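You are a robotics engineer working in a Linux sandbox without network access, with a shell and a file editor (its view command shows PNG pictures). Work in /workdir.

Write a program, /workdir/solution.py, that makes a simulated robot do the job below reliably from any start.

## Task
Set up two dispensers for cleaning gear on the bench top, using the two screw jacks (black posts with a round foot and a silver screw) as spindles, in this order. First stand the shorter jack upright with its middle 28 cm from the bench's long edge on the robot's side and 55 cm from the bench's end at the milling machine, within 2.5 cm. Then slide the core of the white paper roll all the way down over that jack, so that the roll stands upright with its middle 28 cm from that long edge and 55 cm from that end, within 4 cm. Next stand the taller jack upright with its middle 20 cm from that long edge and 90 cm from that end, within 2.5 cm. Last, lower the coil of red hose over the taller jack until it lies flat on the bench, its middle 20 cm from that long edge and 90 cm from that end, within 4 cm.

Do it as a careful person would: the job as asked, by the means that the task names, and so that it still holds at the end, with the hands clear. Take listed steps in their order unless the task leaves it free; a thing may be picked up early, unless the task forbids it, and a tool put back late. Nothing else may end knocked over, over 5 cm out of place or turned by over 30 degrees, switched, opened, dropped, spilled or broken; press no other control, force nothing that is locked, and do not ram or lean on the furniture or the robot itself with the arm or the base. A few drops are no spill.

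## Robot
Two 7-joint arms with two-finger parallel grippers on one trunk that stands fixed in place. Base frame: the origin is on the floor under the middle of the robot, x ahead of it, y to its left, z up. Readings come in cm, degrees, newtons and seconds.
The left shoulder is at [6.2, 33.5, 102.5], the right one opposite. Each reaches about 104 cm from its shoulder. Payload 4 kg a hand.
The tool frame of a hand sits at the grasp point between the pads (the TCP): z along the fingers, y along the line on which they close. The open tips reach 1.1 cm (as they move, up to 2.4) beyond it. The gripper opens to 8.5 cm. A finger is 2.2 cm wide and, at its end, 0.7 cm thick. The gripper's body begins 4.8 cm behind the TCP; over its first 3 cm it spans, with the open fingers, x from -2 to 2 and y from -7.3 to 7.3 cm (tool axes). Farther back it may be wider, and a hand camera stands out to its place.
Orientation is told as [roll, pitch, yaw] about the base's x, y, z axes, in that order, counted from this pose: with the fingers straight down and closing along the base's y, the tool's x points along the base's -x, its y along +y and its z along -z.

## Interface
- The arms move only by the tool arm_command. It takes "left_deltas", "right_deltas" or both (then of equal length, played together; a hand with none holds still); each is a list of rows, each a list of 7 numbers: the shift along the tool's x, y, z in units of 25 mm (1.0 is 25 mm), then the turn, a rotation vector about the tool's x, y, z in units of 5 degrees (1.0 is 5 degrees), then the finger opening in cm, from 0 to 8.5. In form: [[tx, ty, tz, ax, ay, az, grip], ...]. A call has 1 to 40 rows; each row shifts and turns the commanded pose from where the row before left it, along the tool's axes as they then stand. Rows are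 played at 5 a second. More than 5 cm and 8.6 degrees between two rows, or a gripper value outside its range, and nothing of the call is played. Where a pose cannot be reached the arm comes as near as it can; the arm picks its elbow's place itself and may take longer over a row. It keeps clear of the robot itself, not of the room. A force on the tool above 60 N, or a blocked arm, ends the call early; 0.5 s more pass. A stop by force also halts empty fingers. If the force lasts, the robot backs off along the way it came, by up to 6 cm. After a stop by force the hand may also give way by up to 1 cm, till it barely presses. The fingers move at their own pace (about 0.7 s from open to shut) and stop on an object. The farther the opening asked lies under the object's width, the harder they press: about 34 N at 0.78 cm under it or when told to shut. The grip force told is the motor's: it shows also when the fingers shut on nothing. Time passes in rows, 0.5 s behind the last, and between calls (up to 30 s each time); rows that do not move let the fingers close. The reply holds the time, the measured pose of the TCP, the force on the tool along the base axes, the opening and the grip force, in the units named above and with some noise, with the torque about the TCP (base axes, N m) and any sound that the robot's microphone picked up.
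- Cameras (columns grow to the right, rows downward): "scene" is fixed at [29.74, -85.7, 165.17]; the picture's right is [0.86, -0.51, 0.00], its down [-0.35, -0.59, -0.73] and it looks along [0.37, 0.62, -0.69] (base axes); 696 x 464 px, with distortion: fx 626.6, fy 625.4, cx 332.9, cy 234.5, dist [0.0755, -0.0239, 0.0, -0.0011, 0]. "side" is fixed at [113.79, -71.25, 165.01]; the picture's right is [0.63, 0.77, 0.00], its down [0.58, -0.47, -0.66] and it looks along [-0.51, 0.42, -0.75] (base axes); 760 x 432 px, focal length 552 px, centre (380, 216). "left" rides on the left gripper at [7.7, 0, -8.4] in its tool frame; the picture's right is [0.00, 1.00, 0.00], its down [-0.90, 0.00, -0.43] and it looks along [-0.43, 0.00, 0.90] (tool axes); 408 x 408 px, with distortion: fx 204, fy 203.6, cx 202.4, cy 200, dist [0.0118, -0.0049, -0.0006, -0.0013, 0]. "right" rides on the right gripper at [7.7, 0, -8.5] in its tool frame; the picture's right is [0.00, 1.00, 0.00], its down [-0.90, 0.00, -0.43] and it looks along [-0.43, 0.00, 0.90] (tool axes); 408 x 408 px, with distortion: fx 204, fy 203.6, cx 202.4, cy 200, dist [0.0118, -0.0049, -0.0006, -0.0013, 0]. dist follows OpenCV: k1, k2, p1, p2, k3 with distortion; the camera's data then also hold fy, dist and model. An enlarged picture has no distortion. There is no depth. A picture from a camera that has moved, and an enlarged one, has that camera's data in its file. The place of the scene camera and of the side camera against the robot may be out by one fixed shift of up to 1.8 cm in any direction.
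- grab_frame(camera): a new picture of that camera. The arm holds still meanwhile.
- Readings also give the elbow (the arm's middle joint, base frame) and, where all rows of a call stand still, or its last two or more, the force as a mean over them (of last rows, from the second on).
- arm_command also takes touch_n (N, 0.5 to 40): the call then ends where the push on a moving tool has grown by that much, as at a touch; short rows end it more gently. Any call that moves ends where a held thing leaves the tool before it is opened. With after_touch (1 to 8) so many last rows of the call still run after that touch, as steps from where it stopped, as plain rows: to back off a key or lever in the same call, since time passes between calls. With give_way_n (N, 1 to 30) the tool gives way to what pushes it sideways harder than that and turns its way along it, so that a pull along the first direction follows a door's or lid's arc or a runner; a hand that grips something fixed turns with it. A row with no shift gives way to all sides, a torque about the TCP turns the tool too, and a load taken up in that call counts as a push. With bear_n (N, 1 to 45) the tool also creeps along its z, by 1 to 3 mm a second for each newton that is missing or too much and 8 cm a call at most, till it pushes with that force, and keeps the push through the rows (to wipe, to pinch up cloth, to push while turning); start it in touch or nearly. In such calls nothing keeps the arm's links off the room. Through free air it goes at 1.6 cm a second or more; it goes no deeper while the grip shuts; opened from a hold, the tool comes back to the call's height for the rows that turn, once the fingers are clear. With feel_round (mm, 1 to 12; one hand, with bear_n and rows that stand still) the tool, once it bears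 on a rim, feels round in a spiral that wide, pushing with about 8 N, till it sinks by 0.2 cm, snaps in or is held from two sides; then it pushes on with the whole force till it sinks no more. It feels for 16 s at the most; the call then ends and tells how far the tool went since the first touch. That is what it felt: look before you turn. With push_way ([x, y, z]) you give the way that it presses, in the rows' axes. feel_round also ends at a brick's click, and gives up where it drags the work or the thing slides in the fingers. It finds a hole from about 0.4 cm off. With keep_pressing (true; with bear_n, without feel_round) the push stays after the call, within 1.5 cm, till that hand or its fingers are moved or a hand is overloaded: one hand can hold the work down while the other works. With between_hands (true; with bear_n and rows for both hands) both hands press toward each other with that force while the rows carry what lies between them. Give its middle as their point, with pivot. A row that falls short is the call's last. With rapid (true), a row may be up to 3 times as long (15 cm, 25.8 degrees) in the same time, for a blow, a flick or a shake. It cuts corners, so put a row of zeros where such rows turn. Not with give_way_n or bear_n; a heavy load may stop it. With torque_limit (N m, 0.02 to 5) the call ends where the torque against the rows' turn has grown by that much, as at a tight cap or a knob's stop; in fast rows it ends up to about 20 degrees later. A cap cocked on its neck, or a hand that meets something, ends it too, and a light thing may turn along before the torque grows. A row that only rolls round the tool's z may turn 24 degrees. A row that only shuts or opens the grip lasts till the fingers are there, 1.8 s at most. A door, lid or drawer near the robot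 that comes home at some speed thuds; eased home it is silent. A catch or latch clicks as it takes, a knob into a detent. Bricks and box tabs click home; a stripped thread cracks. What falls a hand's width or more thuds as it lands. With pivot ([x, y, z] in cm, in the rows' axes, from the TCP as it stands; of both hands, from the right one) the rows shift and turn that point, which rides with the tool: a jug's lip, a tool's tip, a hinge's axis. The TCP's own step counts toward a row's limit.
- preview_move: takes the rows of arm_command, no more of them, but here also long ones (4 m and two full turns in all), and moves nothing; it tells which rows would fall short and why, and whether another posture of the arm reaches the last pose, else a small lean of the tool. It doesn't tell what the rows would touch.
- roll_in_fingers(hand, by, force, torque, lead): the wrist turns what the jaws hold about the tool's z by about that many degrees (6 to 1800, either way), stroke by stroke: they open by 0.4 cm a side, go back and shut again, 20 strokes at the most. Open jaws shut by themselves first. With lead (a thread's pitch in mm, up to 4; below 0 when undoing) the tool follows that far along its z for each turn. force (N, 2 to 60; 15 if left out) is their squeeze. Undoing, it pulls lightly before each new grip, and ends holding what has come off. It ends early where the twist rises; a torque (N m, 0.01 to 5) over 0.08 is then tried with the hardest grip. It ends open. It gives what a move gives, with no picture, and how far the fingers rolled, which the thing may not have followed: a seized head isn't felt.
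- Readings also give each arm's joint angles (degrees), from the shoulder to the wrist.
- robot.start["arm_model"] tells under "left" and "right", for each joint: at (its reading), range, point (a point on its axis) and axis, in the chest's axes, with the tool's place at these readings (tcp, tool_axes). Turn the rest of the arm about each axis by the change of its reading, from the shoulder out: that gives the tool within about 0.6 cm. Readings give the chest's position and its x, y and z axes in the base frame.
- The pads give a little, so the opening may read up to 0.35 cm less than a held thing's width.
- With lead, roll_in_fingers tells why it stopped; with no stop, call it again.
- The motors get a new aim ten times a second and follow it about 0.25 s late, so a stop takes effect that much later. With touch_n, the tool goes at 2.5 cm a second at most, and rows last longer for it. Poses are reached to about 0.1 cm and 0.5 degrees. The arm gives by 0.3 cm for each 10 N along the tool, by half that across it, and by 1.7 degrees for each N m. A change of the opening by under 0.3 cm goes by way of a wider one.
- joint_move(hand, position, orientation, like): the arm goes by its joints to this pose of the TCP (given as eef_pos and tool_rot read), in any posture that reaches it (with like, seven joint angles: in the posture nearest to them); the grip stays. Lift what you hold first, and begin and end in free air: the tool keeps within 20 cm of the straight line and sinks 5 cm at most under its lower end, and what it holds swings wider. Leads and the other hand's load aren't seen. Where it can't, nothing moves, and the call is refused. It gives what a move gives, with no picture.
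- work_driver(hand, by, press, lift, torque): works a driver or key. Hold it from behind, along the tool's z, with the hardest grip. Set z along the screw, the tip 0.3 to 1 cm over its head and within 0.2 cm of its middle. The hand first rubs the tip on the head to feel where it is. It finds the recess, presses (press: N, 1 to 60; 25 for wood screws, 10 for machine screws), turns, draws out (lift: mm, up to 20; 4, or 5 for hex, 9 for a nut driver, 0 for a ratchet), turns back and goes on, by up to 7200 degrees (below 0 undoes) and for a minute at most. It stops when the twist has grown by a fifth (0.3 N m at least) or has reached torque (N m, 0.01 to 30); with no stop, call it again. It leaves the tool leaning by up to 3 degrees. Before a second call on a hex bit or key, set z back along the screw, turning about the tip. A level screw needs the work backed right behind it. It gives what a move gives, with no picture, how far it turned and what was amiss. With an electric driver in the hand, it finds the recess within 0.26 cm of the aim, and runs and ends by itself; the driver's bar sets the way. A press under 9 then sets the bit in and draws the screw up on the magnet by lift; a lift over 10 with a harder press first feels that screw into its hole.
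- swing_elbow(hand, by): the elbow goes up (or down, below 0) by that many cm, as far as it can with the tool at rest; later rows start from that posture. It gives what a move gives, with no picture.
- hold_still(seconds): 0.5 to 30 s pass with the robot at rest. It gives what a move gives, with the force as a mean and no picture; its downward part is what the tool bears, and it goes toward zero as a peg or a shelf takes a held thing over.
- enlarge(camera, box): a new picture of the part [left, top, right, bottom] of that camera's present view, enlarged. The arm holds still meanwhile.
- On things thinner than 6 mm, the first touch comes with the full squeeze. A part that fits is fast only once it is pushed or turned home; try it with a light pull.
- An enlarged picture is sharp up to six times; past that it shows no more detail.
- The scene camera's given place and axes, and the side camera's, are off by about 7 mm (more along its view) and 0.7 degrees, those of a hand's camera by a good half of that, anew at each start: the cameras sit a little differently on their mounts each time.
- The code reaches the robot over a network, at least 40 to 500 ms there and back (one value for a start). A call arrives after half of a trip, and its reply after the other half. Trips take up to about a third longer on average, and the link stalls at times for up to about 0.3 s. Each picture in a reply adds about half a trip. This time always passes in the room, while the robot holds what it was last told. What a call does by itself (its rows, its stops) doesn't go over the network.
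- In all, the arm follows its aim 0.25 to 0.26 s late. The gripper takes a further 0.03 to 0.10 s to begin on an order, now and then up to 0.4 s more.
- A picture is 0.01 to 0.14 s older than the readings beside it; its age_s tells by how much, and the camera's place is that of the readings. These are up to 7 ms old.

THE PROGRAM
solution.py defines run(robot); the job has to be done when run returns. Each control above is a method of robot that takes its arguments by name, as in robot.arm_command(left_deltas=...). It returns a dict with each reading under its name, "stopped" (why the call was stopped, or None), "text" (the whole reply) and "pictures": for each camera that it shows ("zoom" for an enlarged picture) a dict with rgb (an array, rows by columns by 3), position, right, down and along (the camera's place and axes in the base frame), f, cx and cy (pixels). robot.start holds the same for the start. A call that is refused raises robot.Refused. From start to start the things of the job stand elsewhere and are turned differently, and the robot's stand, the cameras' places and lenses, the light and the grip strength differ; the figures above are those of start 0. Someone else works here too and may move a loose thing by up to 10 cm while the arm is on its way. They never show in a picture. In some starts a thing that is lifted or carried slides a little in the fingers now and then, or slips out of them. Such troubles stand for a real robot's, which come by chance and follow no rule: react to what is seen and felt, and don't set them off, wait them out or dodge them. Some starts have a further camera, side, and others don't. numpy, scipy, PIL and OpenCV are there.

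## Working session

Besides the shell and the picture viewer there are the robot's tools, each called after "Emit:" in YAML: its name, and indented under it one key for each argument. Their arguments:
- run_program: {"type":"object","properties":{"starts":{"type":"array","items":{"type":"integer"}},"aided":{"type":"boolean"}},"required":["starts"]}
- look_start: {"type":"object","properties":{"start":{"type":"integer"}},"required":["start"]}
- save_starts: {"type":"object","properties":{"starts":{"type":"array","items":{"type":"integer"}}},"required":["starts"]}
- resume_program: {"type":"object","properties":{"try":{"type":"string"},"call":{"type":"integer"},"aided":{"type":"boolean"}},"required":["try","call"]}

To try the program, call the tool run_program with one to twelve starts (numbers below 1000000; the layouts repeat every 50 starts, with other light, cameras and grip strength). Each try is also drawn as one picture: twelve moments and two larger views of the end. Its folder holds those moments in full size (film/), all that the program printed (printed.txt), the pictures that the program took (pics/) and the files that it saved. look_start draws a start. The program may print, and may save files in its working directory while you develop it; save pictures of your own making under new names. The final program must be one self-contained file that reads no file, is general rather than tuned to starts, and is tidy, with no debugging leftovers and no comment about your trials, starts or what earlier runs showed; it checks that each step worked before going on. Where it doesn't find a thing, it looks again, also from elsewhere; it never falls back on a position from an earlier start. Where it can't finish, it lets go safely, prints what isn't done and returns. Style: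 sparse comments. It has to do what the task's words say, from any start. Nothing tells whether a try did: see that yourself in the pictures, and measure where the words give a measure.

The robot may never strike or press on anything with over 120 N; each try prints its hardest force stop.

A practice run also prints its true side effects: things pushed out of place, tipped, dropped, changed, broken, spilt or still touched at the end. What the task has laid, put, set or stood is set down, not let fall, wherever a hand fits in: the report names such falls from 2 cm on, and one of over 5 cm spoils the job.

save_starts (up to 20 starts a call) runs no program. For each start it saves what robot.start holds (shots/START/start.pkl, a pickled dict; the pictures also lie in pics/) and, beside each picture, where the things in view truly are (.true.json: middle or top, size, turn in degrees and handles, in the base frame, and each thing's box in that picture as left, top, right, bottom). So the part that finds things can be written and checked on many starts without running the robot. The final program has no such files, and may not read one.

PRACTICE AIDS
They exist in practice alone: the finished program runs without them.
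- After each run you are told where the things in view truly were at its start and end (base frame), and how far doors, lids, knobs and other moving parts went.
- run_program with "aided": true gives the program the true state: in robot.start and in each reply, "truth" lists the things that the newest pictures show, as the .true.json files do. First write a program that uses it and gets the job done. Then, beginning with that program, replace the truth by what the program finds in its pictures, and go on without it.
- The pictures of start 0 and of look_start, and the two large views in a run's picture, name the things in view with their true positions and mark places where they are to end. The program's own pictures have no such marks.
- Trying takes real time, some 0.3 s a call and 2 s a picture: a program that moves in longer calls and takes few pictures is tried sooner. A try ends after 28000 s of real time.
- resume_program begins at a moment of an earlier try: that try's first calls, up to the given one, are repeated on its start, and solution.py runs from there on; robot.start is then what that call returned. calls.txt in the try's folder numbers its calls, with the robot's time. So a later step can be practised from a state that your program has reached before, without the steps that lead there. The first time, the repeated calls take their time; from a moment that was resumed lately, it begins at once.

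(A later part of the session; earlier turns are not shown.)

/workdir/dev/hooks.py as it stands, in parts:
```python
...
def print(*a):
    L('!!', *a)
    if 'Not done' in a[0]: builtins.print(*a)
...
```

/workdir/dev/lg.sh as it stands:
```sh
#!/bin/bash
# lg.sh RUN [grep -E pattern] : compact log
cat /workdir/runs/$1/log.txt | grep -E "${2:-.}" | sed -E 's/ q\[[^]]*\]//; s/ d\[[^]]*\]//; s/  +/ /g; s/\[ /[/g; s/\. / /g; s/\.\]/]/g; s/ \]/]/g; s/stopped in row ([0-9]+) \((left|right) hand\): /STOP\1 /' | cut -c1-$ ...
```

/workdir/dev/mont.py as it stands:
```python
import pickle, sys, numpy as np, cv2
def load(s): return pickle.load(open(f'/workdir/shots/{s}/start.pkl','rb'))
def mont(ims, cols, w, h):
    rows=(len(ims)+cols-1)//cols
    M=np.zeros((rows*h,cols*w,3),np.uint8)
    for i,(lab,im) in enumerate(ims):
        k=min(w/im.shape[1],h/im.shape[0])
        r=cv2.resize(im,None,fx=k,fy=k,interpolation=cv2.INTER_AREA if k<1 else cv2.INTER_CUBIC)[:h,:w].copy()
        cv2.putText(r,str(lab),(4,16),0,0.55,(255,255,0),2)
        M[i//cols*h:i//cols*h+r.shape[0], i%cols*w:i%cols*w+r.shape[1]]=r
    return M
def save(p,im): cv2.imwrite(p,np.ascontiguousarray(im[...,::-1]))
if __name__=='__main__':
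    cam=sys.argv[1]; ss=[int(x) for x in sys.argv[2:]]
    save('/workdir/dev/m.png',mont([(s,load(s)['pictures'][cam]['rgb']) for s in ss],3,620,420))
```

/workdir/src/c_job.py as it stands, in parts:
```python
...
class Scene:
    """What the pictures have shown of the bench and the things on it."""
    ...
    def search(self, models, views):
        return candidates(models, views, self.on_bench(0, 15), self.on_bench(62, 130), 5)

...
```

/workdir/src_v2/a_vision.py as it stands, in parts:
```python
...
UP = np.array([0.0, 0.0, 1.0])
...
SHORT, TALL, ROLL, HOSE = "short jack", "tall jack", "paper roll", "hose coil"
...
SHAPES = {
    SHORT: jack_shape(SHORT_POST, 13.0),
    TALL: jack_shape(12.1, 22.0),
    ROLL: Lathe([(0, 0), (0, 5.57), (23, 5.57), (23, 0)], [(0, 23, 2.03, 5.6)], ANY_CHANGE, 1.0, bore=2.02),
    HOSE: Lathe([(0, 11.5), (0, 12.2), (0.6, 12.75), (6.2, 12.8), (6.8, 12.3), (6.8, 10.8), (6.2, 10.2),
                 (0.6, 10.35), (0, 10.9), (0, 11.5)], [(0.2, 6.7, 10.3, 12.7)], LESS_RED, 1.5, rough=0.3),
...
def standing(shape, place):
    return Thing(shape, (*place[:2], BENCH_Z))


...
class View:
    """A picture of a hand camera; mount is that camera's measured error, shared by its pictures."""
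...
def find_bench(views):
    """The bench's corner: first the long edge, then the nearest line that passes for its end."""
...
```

```bash
cd /workdir && dev/lg.sh 022_start110 . 110 | sed -n '1,/hose coil wasn/p' | grep -E 'sup|pic' | tr '\n' ';' | cut -c1-600; echo; dev/lg.sh 022_start110 'learn' 170; dev/lg.sh 022_start124 . 120 | grep -E -A1 '#(17[0-5]|19[6-9]|200) ' | grep -v '^--' | head -20; dev/lg.sh 022_start102 . 120 | grep -E '#10[5-8] '; ls runs/022_start110/pics | grep png | head -12 | tr '\n' ' '
```

```text
 #8 pic right; #9 pic left; #14 pic left; #19 pic right; #22 pic right; #25 pic right; sup 0.07 v6 hose [90.13 -47.63 72];

< learn 19.3s bench [55.1 -77.62 72] -0.09 mounts [0.06 0.23 0.05 -0.36 -0.1 0.22] [0.11 -0.16 -1.16 -0.06 0.2 0.02]
 #170 t317 arm l3 [67.5 22.1 75.8 -31.5 20.1 -0.6] w3.1 F[-0.8 -1.6 1.4] 
 #171 t318 arm l6 [67.5 22.3 78.5 -30.9 20.7 0.2] w3.14 F[-0.4 0.2 0.7] 
< path [67 22 79 -31 21] [69 12 102 -16 20] [69 12 102 -16 20]
 #173 t321 arm l1 [67.4 22.4 78.5 -30.1 20.4 -0.1] w3.08 F[-2.2 0.4 5] touch4 STOP1 the force on the tool changed 
!! Trying again: the load touched something
 #174 t323 arm l31 [67.5 22.4 78.5 -29.6 20.7 -0.4] w3.04 F[-1.5 0.3 0] touch10 STOP6 the force on the tool changed 
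 #175 t325 arm l3 [67.4 22.4 78.5 -30.6 20.6 -0.4] w7.0 F[-0.2 -0.2 -0.1] 
 #176 t328 arm l14 [63.9 24.6 89.7 -30.6 20.6 -0.4] w7.0 F[0.4 -0.1 0] 
 #196 t355 arm l6 [67.1 22.8 78.3 -30.3 20.4 -0.2] w3.15 F[0.2 0.1 -7.4] 
< path [68 12 102 -30 20] [68 12 102 -30 20] [69 -2 102 -31 20]
 #198 t360 arm l28 [67.4 20.8 82.7 -30.3 20.4 -0.2] w3.2 F[0.5 0.2 -7.6] touch4 STOP6 the force on the tool changed 
!! Trying again: the load touched something
 #199 t362 arm l10 [67.4 21.1 79 -30.2 19.6 0.9] w3.15 F[0 -0.2 -3.6] touch10 
 #200 t368 arm l34 [67.4 20.5 76.2 -29.9 19.7 0.8] w3.04 F[-1.4 -0.1 -3.7] touch10 STOP24 the force on the tool changed 
 #201 t370 arm l3 [67.5 20.5 76.2 -30.4 20.2 0] w7.02 F[-0.1 -0 -0.3] 
 #106 t210 arm r4 [75 -31.1 111.2 4.3 29.2 -0.2] w3.57 F[-0.3 0.3 -1.6] 
 #107 t218 arm r40 [75.7 -30.9 107.2 4.3 27.4 -0.2] w3.57 F[0.4 -0.4 -1.2] touch2.5 STOP37 the force on the tool change 
 #108 t220 arm r5 [75.5 -31.1 108.3 4.3 27.4 -0.2] w3.57 F[-0.1 0.2 -1.6] 
000_left.png 000_right.png 000_scene.png 000_side.png 010_right.png 011_left.png 017_left.png 023_right.png 026_right.png 030_right.png 036_right.png 037_left.png 
```

```bash
cd /workdir && cat > dev/replay.py <<'EOF'
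import sys,glob,json,time; sys.path.insert(0,'/workdir/dev')
for f in('a_vision','b_motion','c_job'): exec(open(f'/workdir/src/{f}.py').read())
from PIL import Image
np.set_printoptions(precision=2,suppress=True,linewidth=200)
def load_views(run,first=0,n=6):
    fs=[f for f in sorted(glob.glob(f'/workdir/runs/{run}/pics/*.png')) if '/000_' not in f][first:first+n]
    mounts={'right':np.zeros(6),'left':np.zeros(6)}; vs=[]
    for f in fs:
        p=json.load(open(f[:-4]+'.json')); p['rgb']=np.array(Image.open(f).convert('RGB'))
        vs.append(View(p,mounts['left' if 'left' in f else 'right'],8.5))
    return vs,[mounts['right'],mounts['left']]
EOF
cat > /tmp/t.py <<'EOF'
exec(open('/workdir/dev/replay.py').read())
from mont import mont,save
vs,ms=load_views('022_start110')
sc=Scene(); sc.bench=find_bench(vs); print(sc.bench.pos)
for n in (HOSE,ROLL,SHORT): print(n,[t.pos[:2] for t in sc.search([standing(SHAPES[n],UP)],vs)])
save('/workdir/dev/m.png',mont([(i,v.image.astype(np.uint8)) for i,v in enumerate(vs)],3,330,330))
EOF
OMP_NUM_THREADS=1 python3 /tmp/t.py
```

```text
[ 55.5  -99.25  72.  ]
hose coil [array([ 90.75, -47.5 ]), array([68.25, 12.5 ]), array([75.75, 14.  ]), array([89.25, 29.  ]), array([113.25, -25.  ])]
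paper roll [array([81.  , 13.25]), array([110.  , -81.75]), array([70.  , 33.25]), array([97.  , 25.25]), array([69.  , 26.25])]
short jack [array([ 82.45, -30.7 ]), array([58.65, -9.  ]), array([105.55, -67.1 ]), array([74.05,  9.2 ]), array([113.95,  33.  ])]
```

View /workdir/dev/m.png

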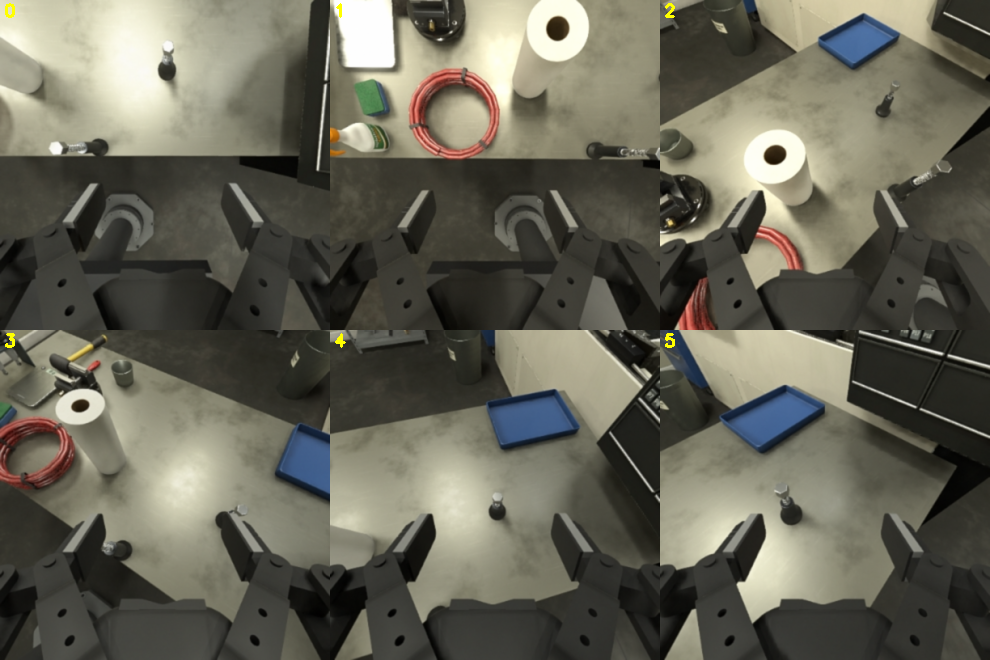

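```bash
cd /workdir; wc -l src/*.py; cat src/a_vision.py
```

```text
  440 src/a_vision.py
  243 src/b_motion.py
  578 src/c_job.py
 1261 total
"""Sets up two dispensers: a paper roll on the short screw jack, a hose coil on the tall one.

Lengths are in cm and angles in degrees, in the base frame, unless named otherwise.
"""
import copy
import itertools
from collections import namedtuple

import cv2
import numpy as np
from scipy import ndimage
from scipy.spatial.transform import Rotation

BENCH_Z = 72.0
UP = np.array([0.0, 0.0, 1.0])


def unit(v):
    v = np.asarray(v, float)
    return v / np.maximum(np.linalg.norm(v, axis=-1, keepdims=True), 1e-9)


def turn(rotvec):
    return Rotation.from_rotvec(rotvec, degrees=True).as_matrix()


def heading(azimuth):
    return turn(azimuth * UP)[:, 0]


def azimuth_of(v):
    return float(np.degrees(np.arctan2(v[1], v[0])))


def flat_distance(a, b):
    return float(np.linalg.norm(np.asarray(a)[:2] - np.asarray(b)[:2]))


# ---------------------------------------------------------------- shapes

# How the colour changes across an outline, going outward.
BRIGHTER = np.full(3, 1 / 3)
DARKER = -BRIGHTER
LESS_RED = np.array([-1.0, 0.5, 0.5])
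ANY_CHANGE = np.zeros(3)


class Lathe:
    """A solid of revolution about its z axis.

    skin: (height, radius) corners of the part whose outline is looked for.
    rings: (bottom, top, inner radius, outer radius) pieces that fill the whole solid.
    """

    def __init__(self, skin, rings, tint=ANY_CHANGE, spacing=1.0, bore=None, rough=0.03):
        self.skin = np.array(skin, float)
        self.rings = np.array(rings, float)
        self.tint, self.spacing, self.bore, self.rough = tint, spacing, bore, rough
        self.height = self.rings[:, 1].max()
        self.radius = self.rings[:, 3].max()

    def gap(self, points):
        r = np.hypot(points[..., 0], points[..., 1])[..., None]
        h = points[..., 2:]
        bottom, top, inner, outer = self.rings.T
        dr = np.maximum(r - outer, np.where(inner > 0, inner - r, -np.inf))
        dh = np.maximum(bottom - h, h - top)
        outside = np.hypot(np.maximum(dr, 0), np.maximum(dh, 0))
        return (outside + np.minimum(np.maximum(dr, dh), 0)).min(-1)

    def surface(self):
        """Points spread over the outer wall."""
        return np.array([(r * np.cos(phi), r * np.sin(phi), h) for bottom, top, _, r in self.rings
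                         for h in np.linspace(bottom, top, int((top - bottom) / 4) + 2)
                         for phi in np.linspace(0, 2 * np.pi, int(2 * r) + 2, endpoint=False)])

    def outline(self, eye):
        """Rows of point, tangent, outward direction and tint of the outline seen from eye."""
        far, bearing = np.hypot(eye[0], eye[1]), np.arctan2(eye[1], eye[0])
        steps = np.diff(self.skin, axis=0)
        normals = unit(np.c_[-steps[:, 1], steps[:, 0]])
        rows = []

        def add(h, r, phi, normal, slope, tint):
            h, r, phi = np.broadcast_arrays(h, r, phi + bearing)
            out = np.c_[np.cos(phi), np.sin(phi), 0 * phi]
            along = np.cross(UP, out) if slope is None else slope[0] * UP + slope[1] * out
            rows.append(np.c_[out * r[:, None] + np.outer(h, UP), along,
                              normal[0] * UP + normal[1] * out, np.tile(tint, (len(h), 1))])

        def circle(r, spacing):
            return np.linspace(0, 2 * np.pi, int(2 * np.pi * r / spacing), endpoint=False)

        for i, ((h, r), step, normal) in enumerate(zip(self.skin, steps, normals)):
            if abs(normal[1]) > 0.05:
                cos = (r - normal[0] / normal[1] * (eye[2] - h)) / max(far, 1e-6)
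                count = max(1, int(np.hypot(*step) / self.spacing))
                share = (np.arange(count) + 0.5) / count
                for side in (-1, 1) if abs(cos) < 0.98 else ():
                    add(h + share * step[0], r + share * step[1], side * np.arccos(cos),
                        normal, unit(step), self.tint)
            before = normals[i - 1]
            if i and before[0] * normal[1] - before[1] * normal[0] < 0:
                phi = circle(r, self.spacing)
                facing = [n[1] * (far * np.cos(phi) - r) + n[0] * (eye[2] - h) for n in (before, normal)]
                add(h, r, phi[facing[0] * facing[1] < 0], unit(before + normal), None, self.tint)
        for h, side in ((0, -1), (self.height, 1)) if self.bore else ():
            if side * (eye[2] - h) > 0.2 * far:
                add(h, self.bore, circle(self.bore, 0.4), (0, -1), None, DARKER)
        return np.vstack([np.zeros((0, 12)), *rows]).reshape(-1, 4, 3)


class BenchTop:
    """The bench's near corner at the mill: x runs along that end, y along the long edge."""

    BEVEL = 0.45
    rough = 0.1

    @classmethod
    def outline(cls, eye):
        rows = []
        if eye[0] > 0:
            rows += [[(cls.BEVEL, y, 0), (0, 1, 0), (-1, 0, 0), DARKER] for y in np.arange(20, 135, 2.0)]
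        # From a steep view the mill's control panel hides the end.
        if eye[2] < 0.85 * eye[1]:
            rows += [[(x, cls.BEVEL, 0), (1, 0, 0), (0, -1, 0), BRIGHTER] for x in np.arange(10, 52, 1.0)]
        return np.array(rows, float).reshape(-1, 4, 3)


def jack_shape(post, height):
    skin = [(0, 0), (0, 2.77), (1.3, 2.72), (2.65, 1.62), (post, 1.46)]
    rings = [(0, 1.4, 0, 2.8), (1.4, 2.1, 0, 2.1), (0, post, 0, 1.55),
             (post, height, 0, 0.8), (height - 2, height, 0, 1.35)]
    return Lathe(skin, rings, BRIGHTER, 0.7)


SHORT, TALL, ROLL, HOSE = "short jack", "tall jack", "paper roll", "hose coil"
SHORT_POST = 7.15
SHAPES = {
    SHORT: jack_shape(SHORT_POST, 13.0),
    TALL: jack_shape(12.1, 22.0),
    ROLL: Lathe([(0, 0), (0, 5.57), (23, 5.57), (23, 0)], [(0, 23, 2.03, 5.6)], ANY_CHANGE, 1.0, bore=2.02),
    HOSE: Lathe([(0, 11.5), (0, 12.2), (0.6, 12.75), (6.2, 12.8), (6.8, 12.3), (6.8, 10.8), (6.2, 10.2),
                 (0.6, 10.35), (0, 10.9), (0, 11.5)], [(0.2, 6.7, 10.3, 12.7)], LESS_RED, 1.5, rough=0.3),
}
UPPER_POST = Lathe([(8.2, 1.52), (11.8, 1.46)], SHAPES[TALL].rings, BRIGHTER, 0.4)

# Expected error of x, y, z, the turns about x, y, z and the squash; zero keeps one fixed.
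STANDING = (3, 3, 0, 0, 0, 0, 0)
LYING = (3, 3, 0, 0, 0, 15, 0)
PROPPED = (3, 3, 1.5, 3, 3, 0, 0)
PINCHED = (1, 1, 1, 4, 4, 0, 0.1)
MOUNT_ERROR = np.array([0.35, 0.35, 0.7, 0.3, 0.3, 0.3])


class Thing:
    """A shape with the middle of its foot at pos, its axes being the columns of rot."""

    def __init__(self, shape, pos, rot=None, freedom=STANDING):
        self.shape = shape
        self.pos = np.array(pos, float)
        self.rot = np.eye(3) if rot is None else rot
        self.freedom = np.array(freedom, float)
        self.pinch = np.zeros(3)
        self.squash = 0.0

    @property
    def axis(self):
        return self.rot[:, 2]

    @property
    def top(self):
        return self.pos + self.shape.height * self.axis

    @property
    def middle(self):
        return (self.pos + self.top) / 2

    @property
    def lean(self):
        return float(np.degrees(np.arccos(np.clip(self.axis[2], -1, 1))))

    def shifted(self, change):
        other = copy.copy(self)
        other.pos = self.pos + change[:3]
        other.rot = turn(change[3:6]) @ self.rot
        other.squash = self.squash + change[6]
        return other

    def put_at(self, place):
        return self.shifted(np.r_[np.asarray(place)[:2] - self.middle[:2], np.zeros(5)])

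    @property
    def matrix(self):
        """The axes as seen: a pinched roll is flattened along the pinch."""
        return (np.eye(3) - self.squash * np.outer(self.pinch, self.pinch)) @ self.rot

    def gap(self, points):
        return self.shape.gap((points - self.pos) @ self.rot)

    def covers(self, points):
        return self.shape.gap((points - self.pos) @ np.linalg.inv(self.matrix).T) < -0.1


def standing(shape, place):
    return Thing(shape, (*place[:2], BENCH_Z))


def lying(shape, azimuth):
    """The shape on its side, resting on the rims of its two ends, its top toward the azimuth."""
    slope = np.degrees(np.arctan2(shape.radius - shape.rings[-1, 3], shape.height))
    return Thing(shape, (0, 0, BENCH_Z + shape.radius), turn(azimuth * UP) @ turn([0, 90 + slope, 0]), LYING)


# ---------------------------------------------------------------- pictures

class View:
    """A picture of a hand camera; mount is that camera's measured error, shared by its pictures."""

    def __init__(self, picture, mount, opening):
        self.image = cv2.GaussianBlur(picture["rgb"].astype(np.float32), (0, 0), 0.6)
        u, _, vt = np.linalg.svd(np.array([picture[k] for k in ("right", "down", "along")], float).T)
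        self.axes = u @ vt
        self.place = np.array(picture["position"], float)
        self.focal = np.array([picture["f"], picture.get("fy", picture["f"])], float)
        self.centre = np.array([picture["cx"], picture["cy"]]) - 0.5
        self.dist = picture.get("dist", np.zeros(5))
        self.mount, self.opening = mount, opening
        self.white = np.percentile(self.image.mean(-1), 70)

    @property
    def eye(self):
        return self.place + self.axes @ self.mount[:3]

    def local(self, points, change=0.0):
        mount = self.mount + change
        return (points - (self.place + self.axes @ mount[:3])) @ (self.axes @ turn(mount[3:]))

    def locate(self, points, change=0.0):
        """The points' pixels, and whether these are in the picture and clear of the hand's own fingers."""
        p = self.local(points, change)
        x, y = (np.clip(p[..., i] / np.maximum(p[..., 2], 1e-3), -1.5, 1.5) for i in (0, 1))
        k1, k2, p1, p2, k3 = self.dist
        r2 = x * x + y * y
        radial = 1 + r2 * (k1 + r2 * (k2 + r2 * k3))
        u = (x * radial + 2 * p1 * x * y + p2 * (r2 + 2 * x * x)) * self.focal[0] + self.centre[0]
        v = (y * radial + 2 * p2 * x * y + p1 * (r2 + 2 * y * y)) * self.focal[1] + self.centre[1]
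        aside, half = np.abs(x) / np.maximum(0.43 + 0.9 * y, 0.1), self.opening / 2
        hidden = (y > 0.6) | ((y > 0.08) & (aside > (half - 0.4) / 8.8) & (aside < (half + 1 + 3 * y) / 6.6))
        inside = (u > 3) & (u < self.image.shape[1] - 4) & (v > 3) & (v < self.image.shape[0] - 4)
        return np.stack([u, v], -1), (p[..., 2] > 3) & inside & ~hidden

    def project(self, points, change=0.0):
        return self.locate(points, change)[0]

    def colours(self, px):
        flat = px.reshape(-1, px.shape[-2], 2).astype(np.float32)
        out = cv2.remap(self.image, flat, None, cv2.INTER_LINEAR, borderMode=cv2.BORDER_REPLICATE)
        return out.reshape(px.shape[:-1] + (3,))


def contrast(inner, outer, tints):
    """The colour change of the expected kind, against the local brightness."""
    change = outer - inner
    signed = (change * tints).sum(-1)
    return np.where(tints.any(-1), signed, np.linalg.norm(change, axis=-1) / np.sqrt(3))


class Trace:
    """The part of a thing's outline that one view should show."""

    def __init__(self, thing, view, others=(), clip=True):
        matrix, origin = thing.matrix, thing.pos
        rows = thing.shape.outline(np.linalg.solve(matrix, view.eye - origin))
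        points = rows[:, 0] @ matrix.T + origin
        keep = view.locate(points)[1] if clip else np.ones(len(points), bool)
        sight = unit(view.eye - points)[:, None] * np.geomspace(0.6, 45, 36)[:, None]
        for other in (thing, *others):
            if isinstance(other.shape, Lathe):
                keep &= ~other.covers(points[:, None] + sight).any(1)
        if isinstance(thing.shape, Lathe) and not thing.shape.bore:
            # An outline doesn't show against the thing's own colour.
            keep &= ~thing.covers((points + 0.2 * rows[:, 2] @ matrix.T)[:, None] - sight).any(1)
        rows, self.points = rows[keep], points[keep]
        self.local, self.tints, self.view = rows[:, 0], rows[:, 3], view
        self.px = view.project(self.points)
        along, out = (view.project(self.points + 0.01 * rows[:, i] @ matrix.T) - self.px for i in (1, 2))
        normals = unit(along[:, ::-1] * [1, -1])
        self.normals = normals * np.where((normals * out).sum(1) < 0, -1, 1)[:, None]
        self.scale = view.focal[0] / np.maximum(view.local(self.points)[:, 2], 3)

    def find_edges(self, reach):
        """Per point, the offset in pixels of the best edge within reach, and whether there is one."""
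        width = np.maximum(reach * self.scale, 2.0)[:, None]
        half = int(min(width.max(), 60)) + 2
        offsets = np.arange(-half, half + 1.0)
        line = self.px[:, None] + offsets[:, None] * self.normals[:, None]
        sideways = (self.normals[:, ::-1] * [1, -1])[:, None]
        colours = sum(self.view.colours(line + k * sideways) for k in (-1.2, 0, 1.2)) / 3
        strength = contrast(colours[:, :-2], colours[:, 2:], self.tints[:, None])
        before, here, after = strength[:, :-2], strength[:, 1:-1], strength[:, 2:]
        offsets = offsets[2:-2]
        peak = (here >= before) & (here > after) & (np.abs(offsets) <= width)
        best = np.argmax(peak * here * np.exp(-(offsets / width) ** 2), axis=1)
        pick = np.arange(len(best)), best
        bend = np.minimum(before[pick] - 2 * here[pick] + after[pick], -1e-6)
        found = peak[pick] & (here[pick] > 2.5 + 0.035 * colours[:, half].mean(-1))
        return offsets[best] + np.clip(0.5 * (before[pick] - after[pick]) / bend, -0.5, 0.5), found

    def misfit(self, thing, edges, change=0.0):
        px = self.view.project(self.local @ thing.matrix.T + thing.pos, change)
        return ((px - self.px) * self.normals).sum(1) - edges


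def fit(things, views, others=(), reaches=(1.5, 1.0, 0.6, 0.35, 0.25), mounts=(), mount_error=MOUNT_ERROR):
    """Moves the things, and the given camera mounts, until the outlines lie on the pictures' edges."""
    spread = np.concatenate([t.freedom for t in things] + [mount_error] * len(mounts))
    total = np.zeros(len(spread))
    for reach in reaches:
        groups = []
        for i, thing in enumerate(things):
            for view in views:
                trace = Trace(thing, view, [t for t in (*things, *others) if t is not thing])
                if len(trace.px) < 4:
                    continue
                edges, found = trace.find_edges(reach)
                jacobian = np.zeros((len(edges), len(spread)))
                for k in np.flatnonzero(thing.freedom):
                    jacobian[:, 7 * i + k] = trace.misfit(thing.shifted(1e-3 * np.eye(7)[k]), 0) / 1e-3
                for m, mount in enumerate(mounts):
                    for k in range(6) if mount is view.mount else ():
                        column = 7 * len(things) + 6 * m + k
                        jacobian[:, column] = trace.misfit(thing, 0, 1e-3 * np.eye(6)[k]) / 1e-3
                noise = np.hypot(0.6, thing.shape.rough * trace.scale)
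                limit = np.maximum(0.3 * reach * trace.scale, noise)
                groups.append(np.c_[jacobian * spread, edges, noise, limit][found])
        if not groups:
            return
        rows = np.vstack(groups)
        jacobian, (edges, noise, limit) = rows[:, :-3], rows[:, -3:].T
        step = np.zeros(len(spread))
        for softness in (4, 2, 1, 1, 1, 1):
            weight = 1 / (1 + ((jacobian @ step - edges) / (softness * limit)) ** 2) ** 2 / noise ** 2
            normal = jacobian.T @ (jacobian * weight[:, None]) + np.eye(len(spread))
            step = np.linalg.solve(normal, jacobian.T @ (weight * edges) - total)
        total += step
        step *= spread
        for i, thing in enumerate(things):
            vars(thing).update(vars(thing.shifted(step[7 * i:7 * i + 7])))
        for mount, change in zip(mounts, step[7 * len(things):].reshape(-1, 6)):
            mount += change


def support(thing, views, others=()):
    """The share of the thing's outline that the pictures bear out."""
    hits, count = 0, 6
    slack = 0.12 + 1.2 * thing.shape.rough
    for view in views:
        trace = Trace(thing, view, others)
        if len(trace.px):
            edges, found = trace.find_edges(2.5 * slack)
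            hits += np.sum(found & (np.abs(edges) < np.maximum(slack * trace.scale, 1.0)))
            count += len(edges)
    return hits / count


def tallness(jack, views, others=()):
    """How much it looks as if the black post went on to the taller jack's height."""
    post = Thing(UPPER_POST, jack.pos, jack.rot)
    shades = [np.ones(2)]
    for view in views:
        trace = Trace(post, view, others)
        if len(trace.px):
            inside = trace.px - 0.45 * trace.scale[:, None] * trace.normals
            shades.append(view.colours(inside).mean(-1) / view.white)
    return support(post, views, others) - np.concatenate(shades).clip(0, 1).mean()


def likeness(thing, views, shifts, band):
    """Per view, the summed outline contrast and the count of points seen, for the thing at each shift."""
    sums = np.zeros((2, len(views), len(shifts)))
    for i, view in enumerate(views):
        trace = Trace(thing, view, clip=False)
        px, seen = view.locate(trace.points + shifts[:, None])
        if not seen.any():
            continue
        across = trace.normals * np.maximum(band * trace.scale, 1.5)[:, None]
        inner, outer = view.colours(px - across), view.colours(px + across)
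        level = 0.2 * (inner + outer).mean(-1) + 8
        score = np.tanh(contrast(inner, outer, trace.tints) / level)
        if not trace.tints.any(-1).all():
            # Paper is bright and even, whatever lies behind it.
            bright = inner.mean(-1) / view.white
            score = np.where(trace.tints.any(-1), 2 * score, score * np.clip(3 * bright - 1.8, -1, 1))
        sums[:, i] = (score * seen).sum(1), seen.sum(1)
    return sums


def candidates(models, views, low, high, count):
    """The likeliest places, between the corners low and high, for a thing posed like one of the models."""
    step = models[0].shape.spacing
    size = int(round(10 / step))
    cell = np.stack(np.meshgrid(*[(np.arange(size) - (size - 1) / 2) * step] * 2, [0], indexing="ij"), -1)
    xs, ys = (np.arange(low[i], high[i], size * step) + size * step / 2 for i in (0, 1))
    scores = []
    for model in models:
        maps = np.block([[likeness(model.put_at((x, y)), views, cell.reshape(-1, 3), max(0.6, 0.7 * step))
                          .reshape(2, -1, size, size) for y in ys] for x in xs])
        scores.append(sum(ndimage.maximum_filter(m, 3) + m for m in maps[0]) / 2 / (maps[1].sum(0) + 25))
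    scores = np.array(scores)
    peaks = sorted(np.argwhere(scores == ndimage.maximum_filter(scores, (3, 7, 7))), key=lambda p: -scores[tuple(p)])
    return [models[peak[0]].put_at(low[:2] + (peak[1:] + 0.5) * step) for peak in peaks[:count]]


def find_bench(views):
    """The bench's corner: first the long edge, then the nearest line that passes for its end."""
    bench = Thing(BenchTop, (52, -80, BENCH_Z), freedom=(3, 3, 0, 0, 0, 3, 0))

    def profile(shifts, which):
        total, count = np.zeros(len(shifts)), 20.0
        for view in views:
            trace = Trace(bench, view, clip=False)
            mine = trace.local[:, which] == BenchTop.BEVEL
            if mine.any():
                px, seen = view.locate(trace.points[mine] + shifts[:, None])
                across = 2.0 * trace.normals[mine]
                inner, outer = view.colours(px - across), view.colours(px + across)
                score = np.tanh(contrast(inner, outer, trace.tints[mine]) / (0.1 * (inner + outer).mean(-1) + 5))
                total += ndimage.maximum_filter((score * seen).sum(1), 5) + (score * seen).sum(1)
                count = count + 2 * seen.sum(1)
        return total / count

    offsets = np.arange(-20, 20, 0.25)
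    bench.pos[0] += offsets[np.argmax(profile(np.outer(offsets, [1, 0, 0]), 0))]
    score = profile(np.outer(offsets, [0, 1, 0]), 1)
    peaks = (score == ndimage.maximum_filter(score, 15)) & (score >= 0.8 * score.max())
    if score.max() < 0.2:
        return None
    bench.pos[1] += offsets[peaks].max()
    return bench
```

```bash
cd /workdir; cat src/b_motion.py; cat dev/replay.py; cat dev/build.sh; cat dev/hooks.py
```

```text
# ---------------------------------------------------------------- arms

# A pose is x, y, z, azimuth, tilt, bank: the fingers lean by tilt from straight down toward the
# azimuth, with the camera on top, and bank rolls the hand about that heading.
UPPER_ARM, FOREARM, HAND_LENGTH = 42.1, 31.4, 31.0
CAMERA = np.array([7.7, 0.0, -8.45])
READING_AXES = np.diag([-1.0, 1.0, -1.0])
EASY_POSTURE = [0, 20, 0, 75, 0, 70, 0]
WIDE = 8.5
PAD = 1.2
LIGHT_GRIP = 0.1
MARGIN = 2.5
ROLL_LEAN = 0.5
HAND = Lathe([], [(-35, -8, 0, 5.5), (-18, -8, 0, 9.5), (-8, 2, 0, 5)])


class Setback(Exception):
    """A step went otherwise than planned, so the bench has to be looked at anew."""


class Box:
    def __init__(self, low, high):
        self.centre, self.half = (low + high) / 2, (high - low) / 2

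    def gap(self, points):
        beyond = np.abs(points - self.centre) - self.half
        return np.linalg.norm(np.maximum(beyond, 0), axis=-1) + np.minimum(beyond.max(-1), 0)


def axes_of(pose):
    angles = np.asarray(pose, float)[..., [3, 5, 4]] * [1, 1, -1]
    return Rotation.from_euler("ZXY", angles, degrees=True).as_matrix() * [1, -1, -1]


def pose_of(position, axes):
    angles = Rotation.from_matrix(axes * [1, -1, -1]).as_euler("ZXY", degrees=True)
    return np.concatenate([position, angles[..., [0, 2, 1]] * [1, -1, 1]], -1)


def raised(pose, height):
    return pose + np.r_[height * UP, 0, 0, 0]


def backed(pose, distance):
    fingers = axes_of(pose)[..., 2]
    return pose - distance * np.concatenate([fingers, 0 * fingers], -1)


def lifted(pose, thing, height):
    """The pose after raising the held thing. A roll is leant back as it rises, which brings the wrist nearer."""
    tilted = pose + np.array([0, 0, 0, 0, ROLL_LEAN * height if thing.shape is SHAPES[ROLL] else 0, 0])
    lever = np.einsum("...ij,...kj,...k->...i", axes_of(tilted), axes_of(pose), pose[..., :3] - thing.pos)
    return np.concatenate([thing.pos + lever + height * UP, tilted[..., 3:]], -1)


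def sample(path, step):
    """Poses along the path, at most step cm apart, pausing at each corner."""
    poses = [path[0]]
    for a, b in zip(path, path[1:]):
        length = max(np.linalg.norm((b - a)[:3]) / step, np.linalg.norm((b - a)[3:]) / (1.65 * step))
        if length > 0.01:
            poses += [*np.linspace(a, b, int(np.ceil(length)) + 1)[1:], b]
    return np.array(poses + [path[-1]])


def detours(start, goal, count):
    """Paths from start to goal by way of two scattered stops, at various heights."""
    rng = np.random.default_rng(0)
    stops = start + np.sort(rng.uniform(-0.4, 1.4, (count, 2, 1)).clip(0, 1), axis=1) * (goal - start)
    stops += rng.choice([0, 0.3, 1], (count, 2, 1)) * rng.normal(size=(count, 2, 6)) * [13, 13, 0, 25, 0, 0]
    between = stops[np.arange(count), rng.integers(2, size=count)]
    paths = np.stack(np.broadcast_arrays(start, stops[:, 0], between, stops[:, 1], goal), axis=1)
    cruise = max(start[2], goal[2]) + rng.choice([0, 0, 0, 8, 16, 25], (count, 1))
    low = rng.random((count, 3)) < [0.5, 0, 0.5]
    paths[:, 1:4, 2] = np.where(low, [start[2], 0, goal[2]], cruise)
    return paths


def hand_balls(opening):
    """Centres and radii, in the tool frame, of balls that cover the hand."""
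    finger = [(0, opening / 2 + 0.3, 0.7, 1.3), (0, opening / 2 + 1, -2, 1.6), (0, 3 + 0.27 * opening, -5, 2),
              (0, 3 + 0.27 * opening, -7.5, 2), (6, 2.5, -16, 2.8)]
    body = [(0, 0, -z, 4.7) for z in range(10, 35, 4)] + [(8, 0, -10, 2.8), (-4, 0, -12, 2.5)]
    return np.vstack([finger, np.multiply(finger, [1, -1, 1, 1]), body])


class Arm:
    def __init__(self, robot, side):
        self.robot, self.side = robot, side
        self.shoulder = np.array(robot.start["chest position"]) + [6.2, 33.5 if side == "left" else -33.5, 0]
        self.mount = np.zeros(6)
        self.opening = WIDE
        self.load = None
        self.take_readings(robot.start)

    def take_readings(self, reply):
        angles = reply[self.side + "_tool_rot"]
        axes = Rotation.from_euler("xyz", angles, degrees=True).as_matrix() @ READING_AXES
        self.pose = pose_of(reply[self.side + "_eef_pos"], axes)
        self.width = reply[self.side + "_grip_width"]
        self.angles = np.array(reply[self.side + "_joint angles"], float)
        self.force = np.array(reply.get(self.side + "_mean force", reply[self.side + "_ft_force"]), float)
        self.hand = Thing(HAND, self.pose[:3], axes)
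        if self.load:
            self.load.pos = self.pose[:3] + axes @ self.load_pos
            self.load.rot = axes @ self.load_rot
            self.load.pinch = axes[:, 1]

    @property
    def twisted(self):
        return np.abs(self.angles - EASY_POSTURE).max() > 60

    def hold(self, thing):
        """Notes where the thing lies in the hand."""
        self.load = thing
        thing.pinch = self.hand.rot[:, 1]
        self.load_pos = (thing.pos - self.hand.pos) @ self.hand.rot
        self.load_rot = self.hand.rot.T @ thing.rot

    def pose_for(self, foot, height=0.0, azimuth=None):
        """The pose in which the held thing is lifted by height from standing with its foot there."""
        righting = turn(unit(np.cross(self.load.axis, UP)) * self.load.lean)
        pose = pose_of(foot, righting @ self.hand.rot)
        if azimuth is not None:
            pose[3] = azimuth
        pose[:3] -= axes_of(pose) @ self.load_pos
        return lifted(pose, Thing(self.load.shape, foot), height)

    def look(self):
        picture = self.robot.grab_frame(camera=self.side)["pictures"][self.side]
        return View(picture, self.mount, self.width)

    def command(self, rows, touch=None):
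        """Plays the rows; False if a touch ended them."""
        options = {"touch_n": touch} if touch else {}
        reply = self.robot.arm_command(**{self.side + "_deltas": rows}, **options)
        self.take_readings(reply)
        stop = reply["stopped"] or ""
        if self.load and ("left the tool" in stop or self.width < max(1.2, self.opening + 0.07)):
            self.set_grip(WIDE)
            raise Setback("the held thing slipped out")
        if stop and "as was asked" not in stop:
            raise Setback(stop)
        return not stop

    def set_grip(self, opening):
        if self.load:
            vars(self.load).update(vars(standing(self.load.shape, self.load.pos)))
        self.load, self.opening = None, opening
        self.take_readings(self.robot.arm_command(**{self.side + "_deltas": [[0] * 6 + [opening]] * 3}))

    def rows(self, path, step):
        poses = sample([self.pose, *path], step)
        axes = axes_of(poses)
        shifts = np.einsum("nji,nj->ni", axes[:-1], np.diff(poses[:, :3], axis=0))
        turns = Rotation.from_matrix(axes[:-1].transpose(0, 2, 1) @ axes[1:]).as_rotvec(degrees=True)
        return np.c_[shifts / 2.5, turns / 5, np.full(len(turns), self.opening)].tolist()

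    def check_reach(self, *path):
        rows = [row for row in self.rows(path, 9) if np.abs(row[:6]).max() > 1e-6][:40]
        if rows and "every row is in reach" not in self.robot.preview_move(**{self.side + "_deltas": rows})["text"]:
            raise Setback(f"the {self.side} arm can't follow its path")

    def move(self, *path, step=4.5, touch=None):
        """Goes through the poses, step cm a row; False if a touch ended the move."""
        rows = self.rows(path, step)
        return all(self.command(rows[first:first + 40], touch) for first in range(0, len(rows), 40))

    def swing_to(self, pose):
        """Goes there by the joints, into a posture with the elbow up."""
        angles = Rotation.from_matrix(axes_of(pose) @ READING_AXES).as_euler("xyz", degrees=True)
        self.take_readings(self.robot.joint_move(hand=self.side, position=pose[:3].tolist(),
                                                 orientation=angles.tolist(), like=EASY_POSTURE))
        self.move(pose, step=1)

    def joints(self, poses):
        """The wrist and the elbow, the latter taken to be as high as it goes."""
        wrist = backed(poses, HAND_LENGTH)[:, :3]
        way, far = unit(wrist - self.shoulder), np.linalg.norm(wrist - self.shoulder, axis=1, keepdims=True)
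        along = np.minimum((UPPER_ARM ** 2 - FOREARM ** 2 + far ** 2) / (2 * far), UPPER_ARM)
        return wrist, self.shoulder + along * way + np.sqrt(UPPER_ARM ** 2 - along ** 2) * unit(UP - way * way[:, 2:])

    def slack(self, poses, nearest=36):
        """About how far the poses lie within the arm's easy reach."""
        wrist, elbow = self.joints(poses)
        far = np.linalg.norm(wrist - self.shoulder, axis=1)
        bend = np.degrees(np.arccos((unit(wrist - elbow) * unit(poses[:, :3] - wrist)).sum(1).clip(-1, 1)))
        return np.min([71.8 - far, far - nearest, (105 - bend) / 3], axis=0)

    def clearance(self, poses, obstacles, opening):
        """How far the hand, the forearm and the load stay from the obstacles in each pose."""
        balls = hand_balls(opening)
        if self.load:
            surface = self.load.shape.surface() @ self.load_rot.T + self.load_pos
            balls = np.vstack([balls, np.c_[surface, np.zeros(len(surface))]])
        centres = poses[:, None, :3] + np.einsum("nij,kj->nki", axes_of(poses), balls[:, :3])
        wrist, elbow = self.joints(poses)
        centres = np.concatenate([centres, np.linspace(wrist, elbow, 4, axis=1)], 1)
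        radii = np.r_[balls[:, 3], np.full(4, 5.5)]
        return np.min([(obstacle.gap(centres) - radii).min(1) for obstacle in obstacles], axis=0)

    def find_path(self, goal, obstacles):
        """The shortest free path among many detours; a load is kept low where it can be."""
        start = self.pose
        paths = detours(start, goal, 1500)
        lengths = np.linalg.norm(np.diff(paths, axis=1) * [1, 1, 1, 0.2, 0.2, 0.2], axis=2)
        heights = (paths[:, 1:, 2] + paths[:, :-1, 2]) / 2 - min(start[2], goal[2])
        costs = (lengths * (1 + (0.1 if self.load else 0) * heights)).sum(1)

        def shortfall(poses, measure, wanted):
            """Near its ends a path need not have more room than they have."""
            away = np.linalg.norm(poses[:, None, :3] - [start[:3], goal[:3]], axis=2)
            room = measure(np.vstack([start, goal, poses]))
            return (np.minimum((room[:2] - 0.3 + 0.1 * away).min(1), wanted) - room[2:]).max()

        best, least = None, 1.5
        for path in [np.array([start, goal]), *paths[np.argsort(costs)]]:
            if shortfall(path, self.slack, 0) > 0:
                continue
            for poses in (path, sample(path, 2.0)):
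                lack = shortfall(poses, lambda p: self.clearance(p, obstacles, self.width), MARGIN)
                if lack >= least:
                    break
            else:
                if shortfall(poses, self.slack, 0) <= 0:
                    best, least = path, lack
            if least <= 0:
                break
        if best is None:
            raise Setback(f"no free path for the {self.side} hand")
        return best

    def viewpoint(self, point, azimuth, tilt, height, obstacles):
        """A free pose at that height whose camera sees the point, tilted as nearly so as can be."""
        tilts = np.arange(10, 70, 2.0)
        poses = np.c_[np.tile([*point[:2], height, azimuth], (len(tilts), 1)), tilts, 0 * tilts]
        eyes = axes_of(poses) @ CAMERA
        distances = (height + eyes[:, 2] - point[2]) * np.tan(np.radians(tilts - 17))
        poses[:, :2] -= eyes[:, :2] + np.outer(distances, heading(azimuth)[:2])
        free = (self.slack(poses) > 0.5) & (self.clearance(poses, obstacles, self.width) > MARGIN)
        return poses[free][np.argmin(np.abs(tilts[free] - tilt))] if free.any() else None
import sys,glob,json,time; sys.path.insert(0,'/workdir/dev')
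for f in('a_vision','b_motion','c_job'): exec(open(f'/workdir/src/{f}.py').read())
from PIL import Image
np.set_printoptions(precision=2,suppress=True,linewidth=200)
def load_views(run,first=0,n=6):
    fs=[f for f in sorted(glob.glob(f'/workdir/runs/{run}/pics/*.png')) if '/000_' not in f][first:first+n]
    mounts={'right':np.zeros(6),'left':np.zeros(6)}; vs=[]
    for f in fs:
        p=json.load(open(f[:-4]+'.json')); p['rgb']=np.array(Image.open(f).convert('RGB'))
        vs.append(View(p,mounts['left' if 'left' in f else 'right'],8.5))
    return vs,[mounts['right'],mounts['left']]
#!/bin/bash
cd /workdir
if [ "$1" = final ]; then cat src/a_vision.py src/b_motion.py src/c_job.py > solution.py
else cat src/a_vision.py src/b_motion.py src/c_job.py dev/hooks.py $2 > solution.py; fi
python3 -m pyflakes solution.py 2>/dev/null | grep -v redefinition; python3 -c "import ast;ast.parse(open('solution.py').read())"; wc -l solution.py


# ================= dev hooks
import time, traceback, builtins
np.set_printoptions(precision=2, suppress=True, linewidth=220)
_log = open('log.txt', 'w')
def L(*a): _log.write(' '.join(map(str, a)) + '\n'); _log.flush()
def print(*a):
    L('!!', *a)
    if 'Not done' in a[0]: builtins.print(*a)
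_NAME = {id(v): k for k, v in SHAPES.items()}
def _nm(t): return _NAME.get(id(t.shape), '?').split()[0] if t.shape is not BenchTop else 'bench'
_TR = {}; _JOB = []
class _Proxy:
    def __init__(s, r): s._r = r; s.start = r.start; s.Refused = r.Refused; s.n = 0; s.cmd = {}
    def __getattr__(s, k):
        f = getattr(s._r, k)
        def g(**kw):
            s.n += 1
            r = f(**kw)
            if k in ('grab_frame', 'enlarge'):
                L(f'  #{s.n} pic', kw['camera'])
                tr = r.get('truth')
                if tr:
                    if isinstance(tr, dict): tr = tr.get('things', tr)
                    for t in tr:
                        n = t['name']
                        if n == 'screw jack': n = 'tall' if max(t['size']) > 10 else 'short'
                        n = {'paper towel roll': 'paper', 'coiled hose': 'hose'}.get(n, n)
                        if n in ('tall', 'short', 'paper', 'hose'):
                            v = (tuple(t['centre']), tuple(t['size']))
                            if n not in _TR or np.abs(np.subtract(_TR[n], v)).max() > 0.12: L('     TRUE', n, v[0], v[1])
                            _TR[n] = v
            elif k == 'preview_move':
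                if 'every row' not in r['text']: L(f'  #{s.n} preview', r['text'][:400])
            else:
                h = kw.get('hand') or ('left' if 'left_deltas' in kw else 'right')
                p = pose_of(r[h + '_eef_pos'], Rotation.from_euler('xyz', r[h + '_tool_rot'], degrees=True).as_matrix() @ READING_AXES)
                if k == 'joint_move': s.cmd[h] = [np.array(kw['position']), Rotation.from_euler('xyz', kw['orientation'], degrees=True).as_matrix() @ READING_AXES]
                elif k == 'arm_command' and h in s.cmd:
                    c = s.cmd[h]
                    for row in kw[h + '_deltas']: c[0] = c[0] + c[1] @ row[:3] * 2.5; c[1] = c[1] @ turn(np.array(row[3:6]) * 5)
                    if r['stopped']: s.cmd[h] = [p[:3].copy(), axes_of(p)]
                d = (p - pose_of(*s.cmd[h])) if h in s.cmd else np.zeros(6)
                pc = 99
                if _JOB and _JOB[0].scene.bench:
                    j = _JOB[0].scene; e = np.array(r[h + '_elbow'], float); w = backed(p, HAND_LENGTH)[:3]
                    pc = (Box(j.bench.pos + (-7, -40, 11), j.bench.pos + (46, 17, 90)).gap(np.linspace(e, w, 8)) - 5).min()
                if pc < 6: L(f'     PANEL {pc:.1f}', r[h + '_elbow'])
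                L(f"  #{s.n} t{r['t']:.0f} {k[:3]} {h[0]}{len(kw.get(h + '_deltas', []))} {p.round(1)} w{r[h + '_grip_width']} F{np.round(r.get(h + '_mean force', r[h + '_ft_force']), 1)} q{np.round(r[h + '_joint angles']).astype(int)} d{d}",
                  ('touch%s' % kw['touch_n']) if 'touch_n' in kw else '', (r['stopped'] or '')[:60], r.get('heard') or '')
            return r
        return g
def _desc(t):
    if t is None: return 'None'
    n = _nm(t); e = ''
    if n in _TR: e = f" err{t.middle[:2] - _TR[n][0][:2]}"
    return f"{n} {t.pos}" + (f" ax{t.axis[:2]} sq{t.squash:.2f}" if t.lean > 0.01 else '') + e
_support = support
def support(thing, views, others=()):
    v = _support(thing, views, others)
    if thing.shape is not UPPER_POST: L(f'     sup {v:.2f} v{len(views)}', _desc(thing))
    return v
def _wrap(cls, name, show):
    f = getattr(cls, name)
    def g(self, *a, **k):
        L('>', name, *[x for x in a if isinstance(x, str)]) if show is None else None
        t0 = time.process_time(); r = f(self, *a, **k)
        if show: L('<', name, f'{time.process_time() - t0:.1f}s', show(self, a, r))
        return r
    setattr(cls, name, g)
for _n in ('survey', 'do_step', 'make_room', 'take', 'lower', 'thread_roll', 'raise_fallen', 'put_aside'): _wrap(Job, _n, None)
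_wrap(Scene, 'learn', lambda s, a, r: f"bench {s.bench.pos} {azimuth_of(s.bench.rot[:, 0]):.2f} mounts {a[1][0]} {a[1][1]}")
_wrap(Scene, 'find_anywhere', lambda s, a, r: _desc(r))
_wrap(Job, 'plan', lambda s, a, r: f"{a[0]} {a[1]} " + (f"{r.arm.side} tilt {r.grip.tilt} pick {r.pick} end {r.put[3]:.0f}" if r else 'None'))
_wrap(Job, 'plan_raising', lambda s, a, r: f"{a[0]} " + (f"{r.arm.side} pick {r.pick} end {r.put[-1]}" if r else 'None'))
_fp = Arm.find_path
def _find_path(s, g, o):
    r = _fp(s, g, o)
    if len(r) > 2: L('< path', ' '.join(str(p[:5].round().astype(int)) for p in r[1:-1]))
    return r
Arm.find_path = _find_path
_init = Job.__init__
def _i(self, r): _JOB[:] = [self]; _init(self, r)
Job.__init__ = _i
_run = run
def run(robot):
    try: _run(_Proxy(robot))
    except Exception: L(traceback.format_exc()); raise
```

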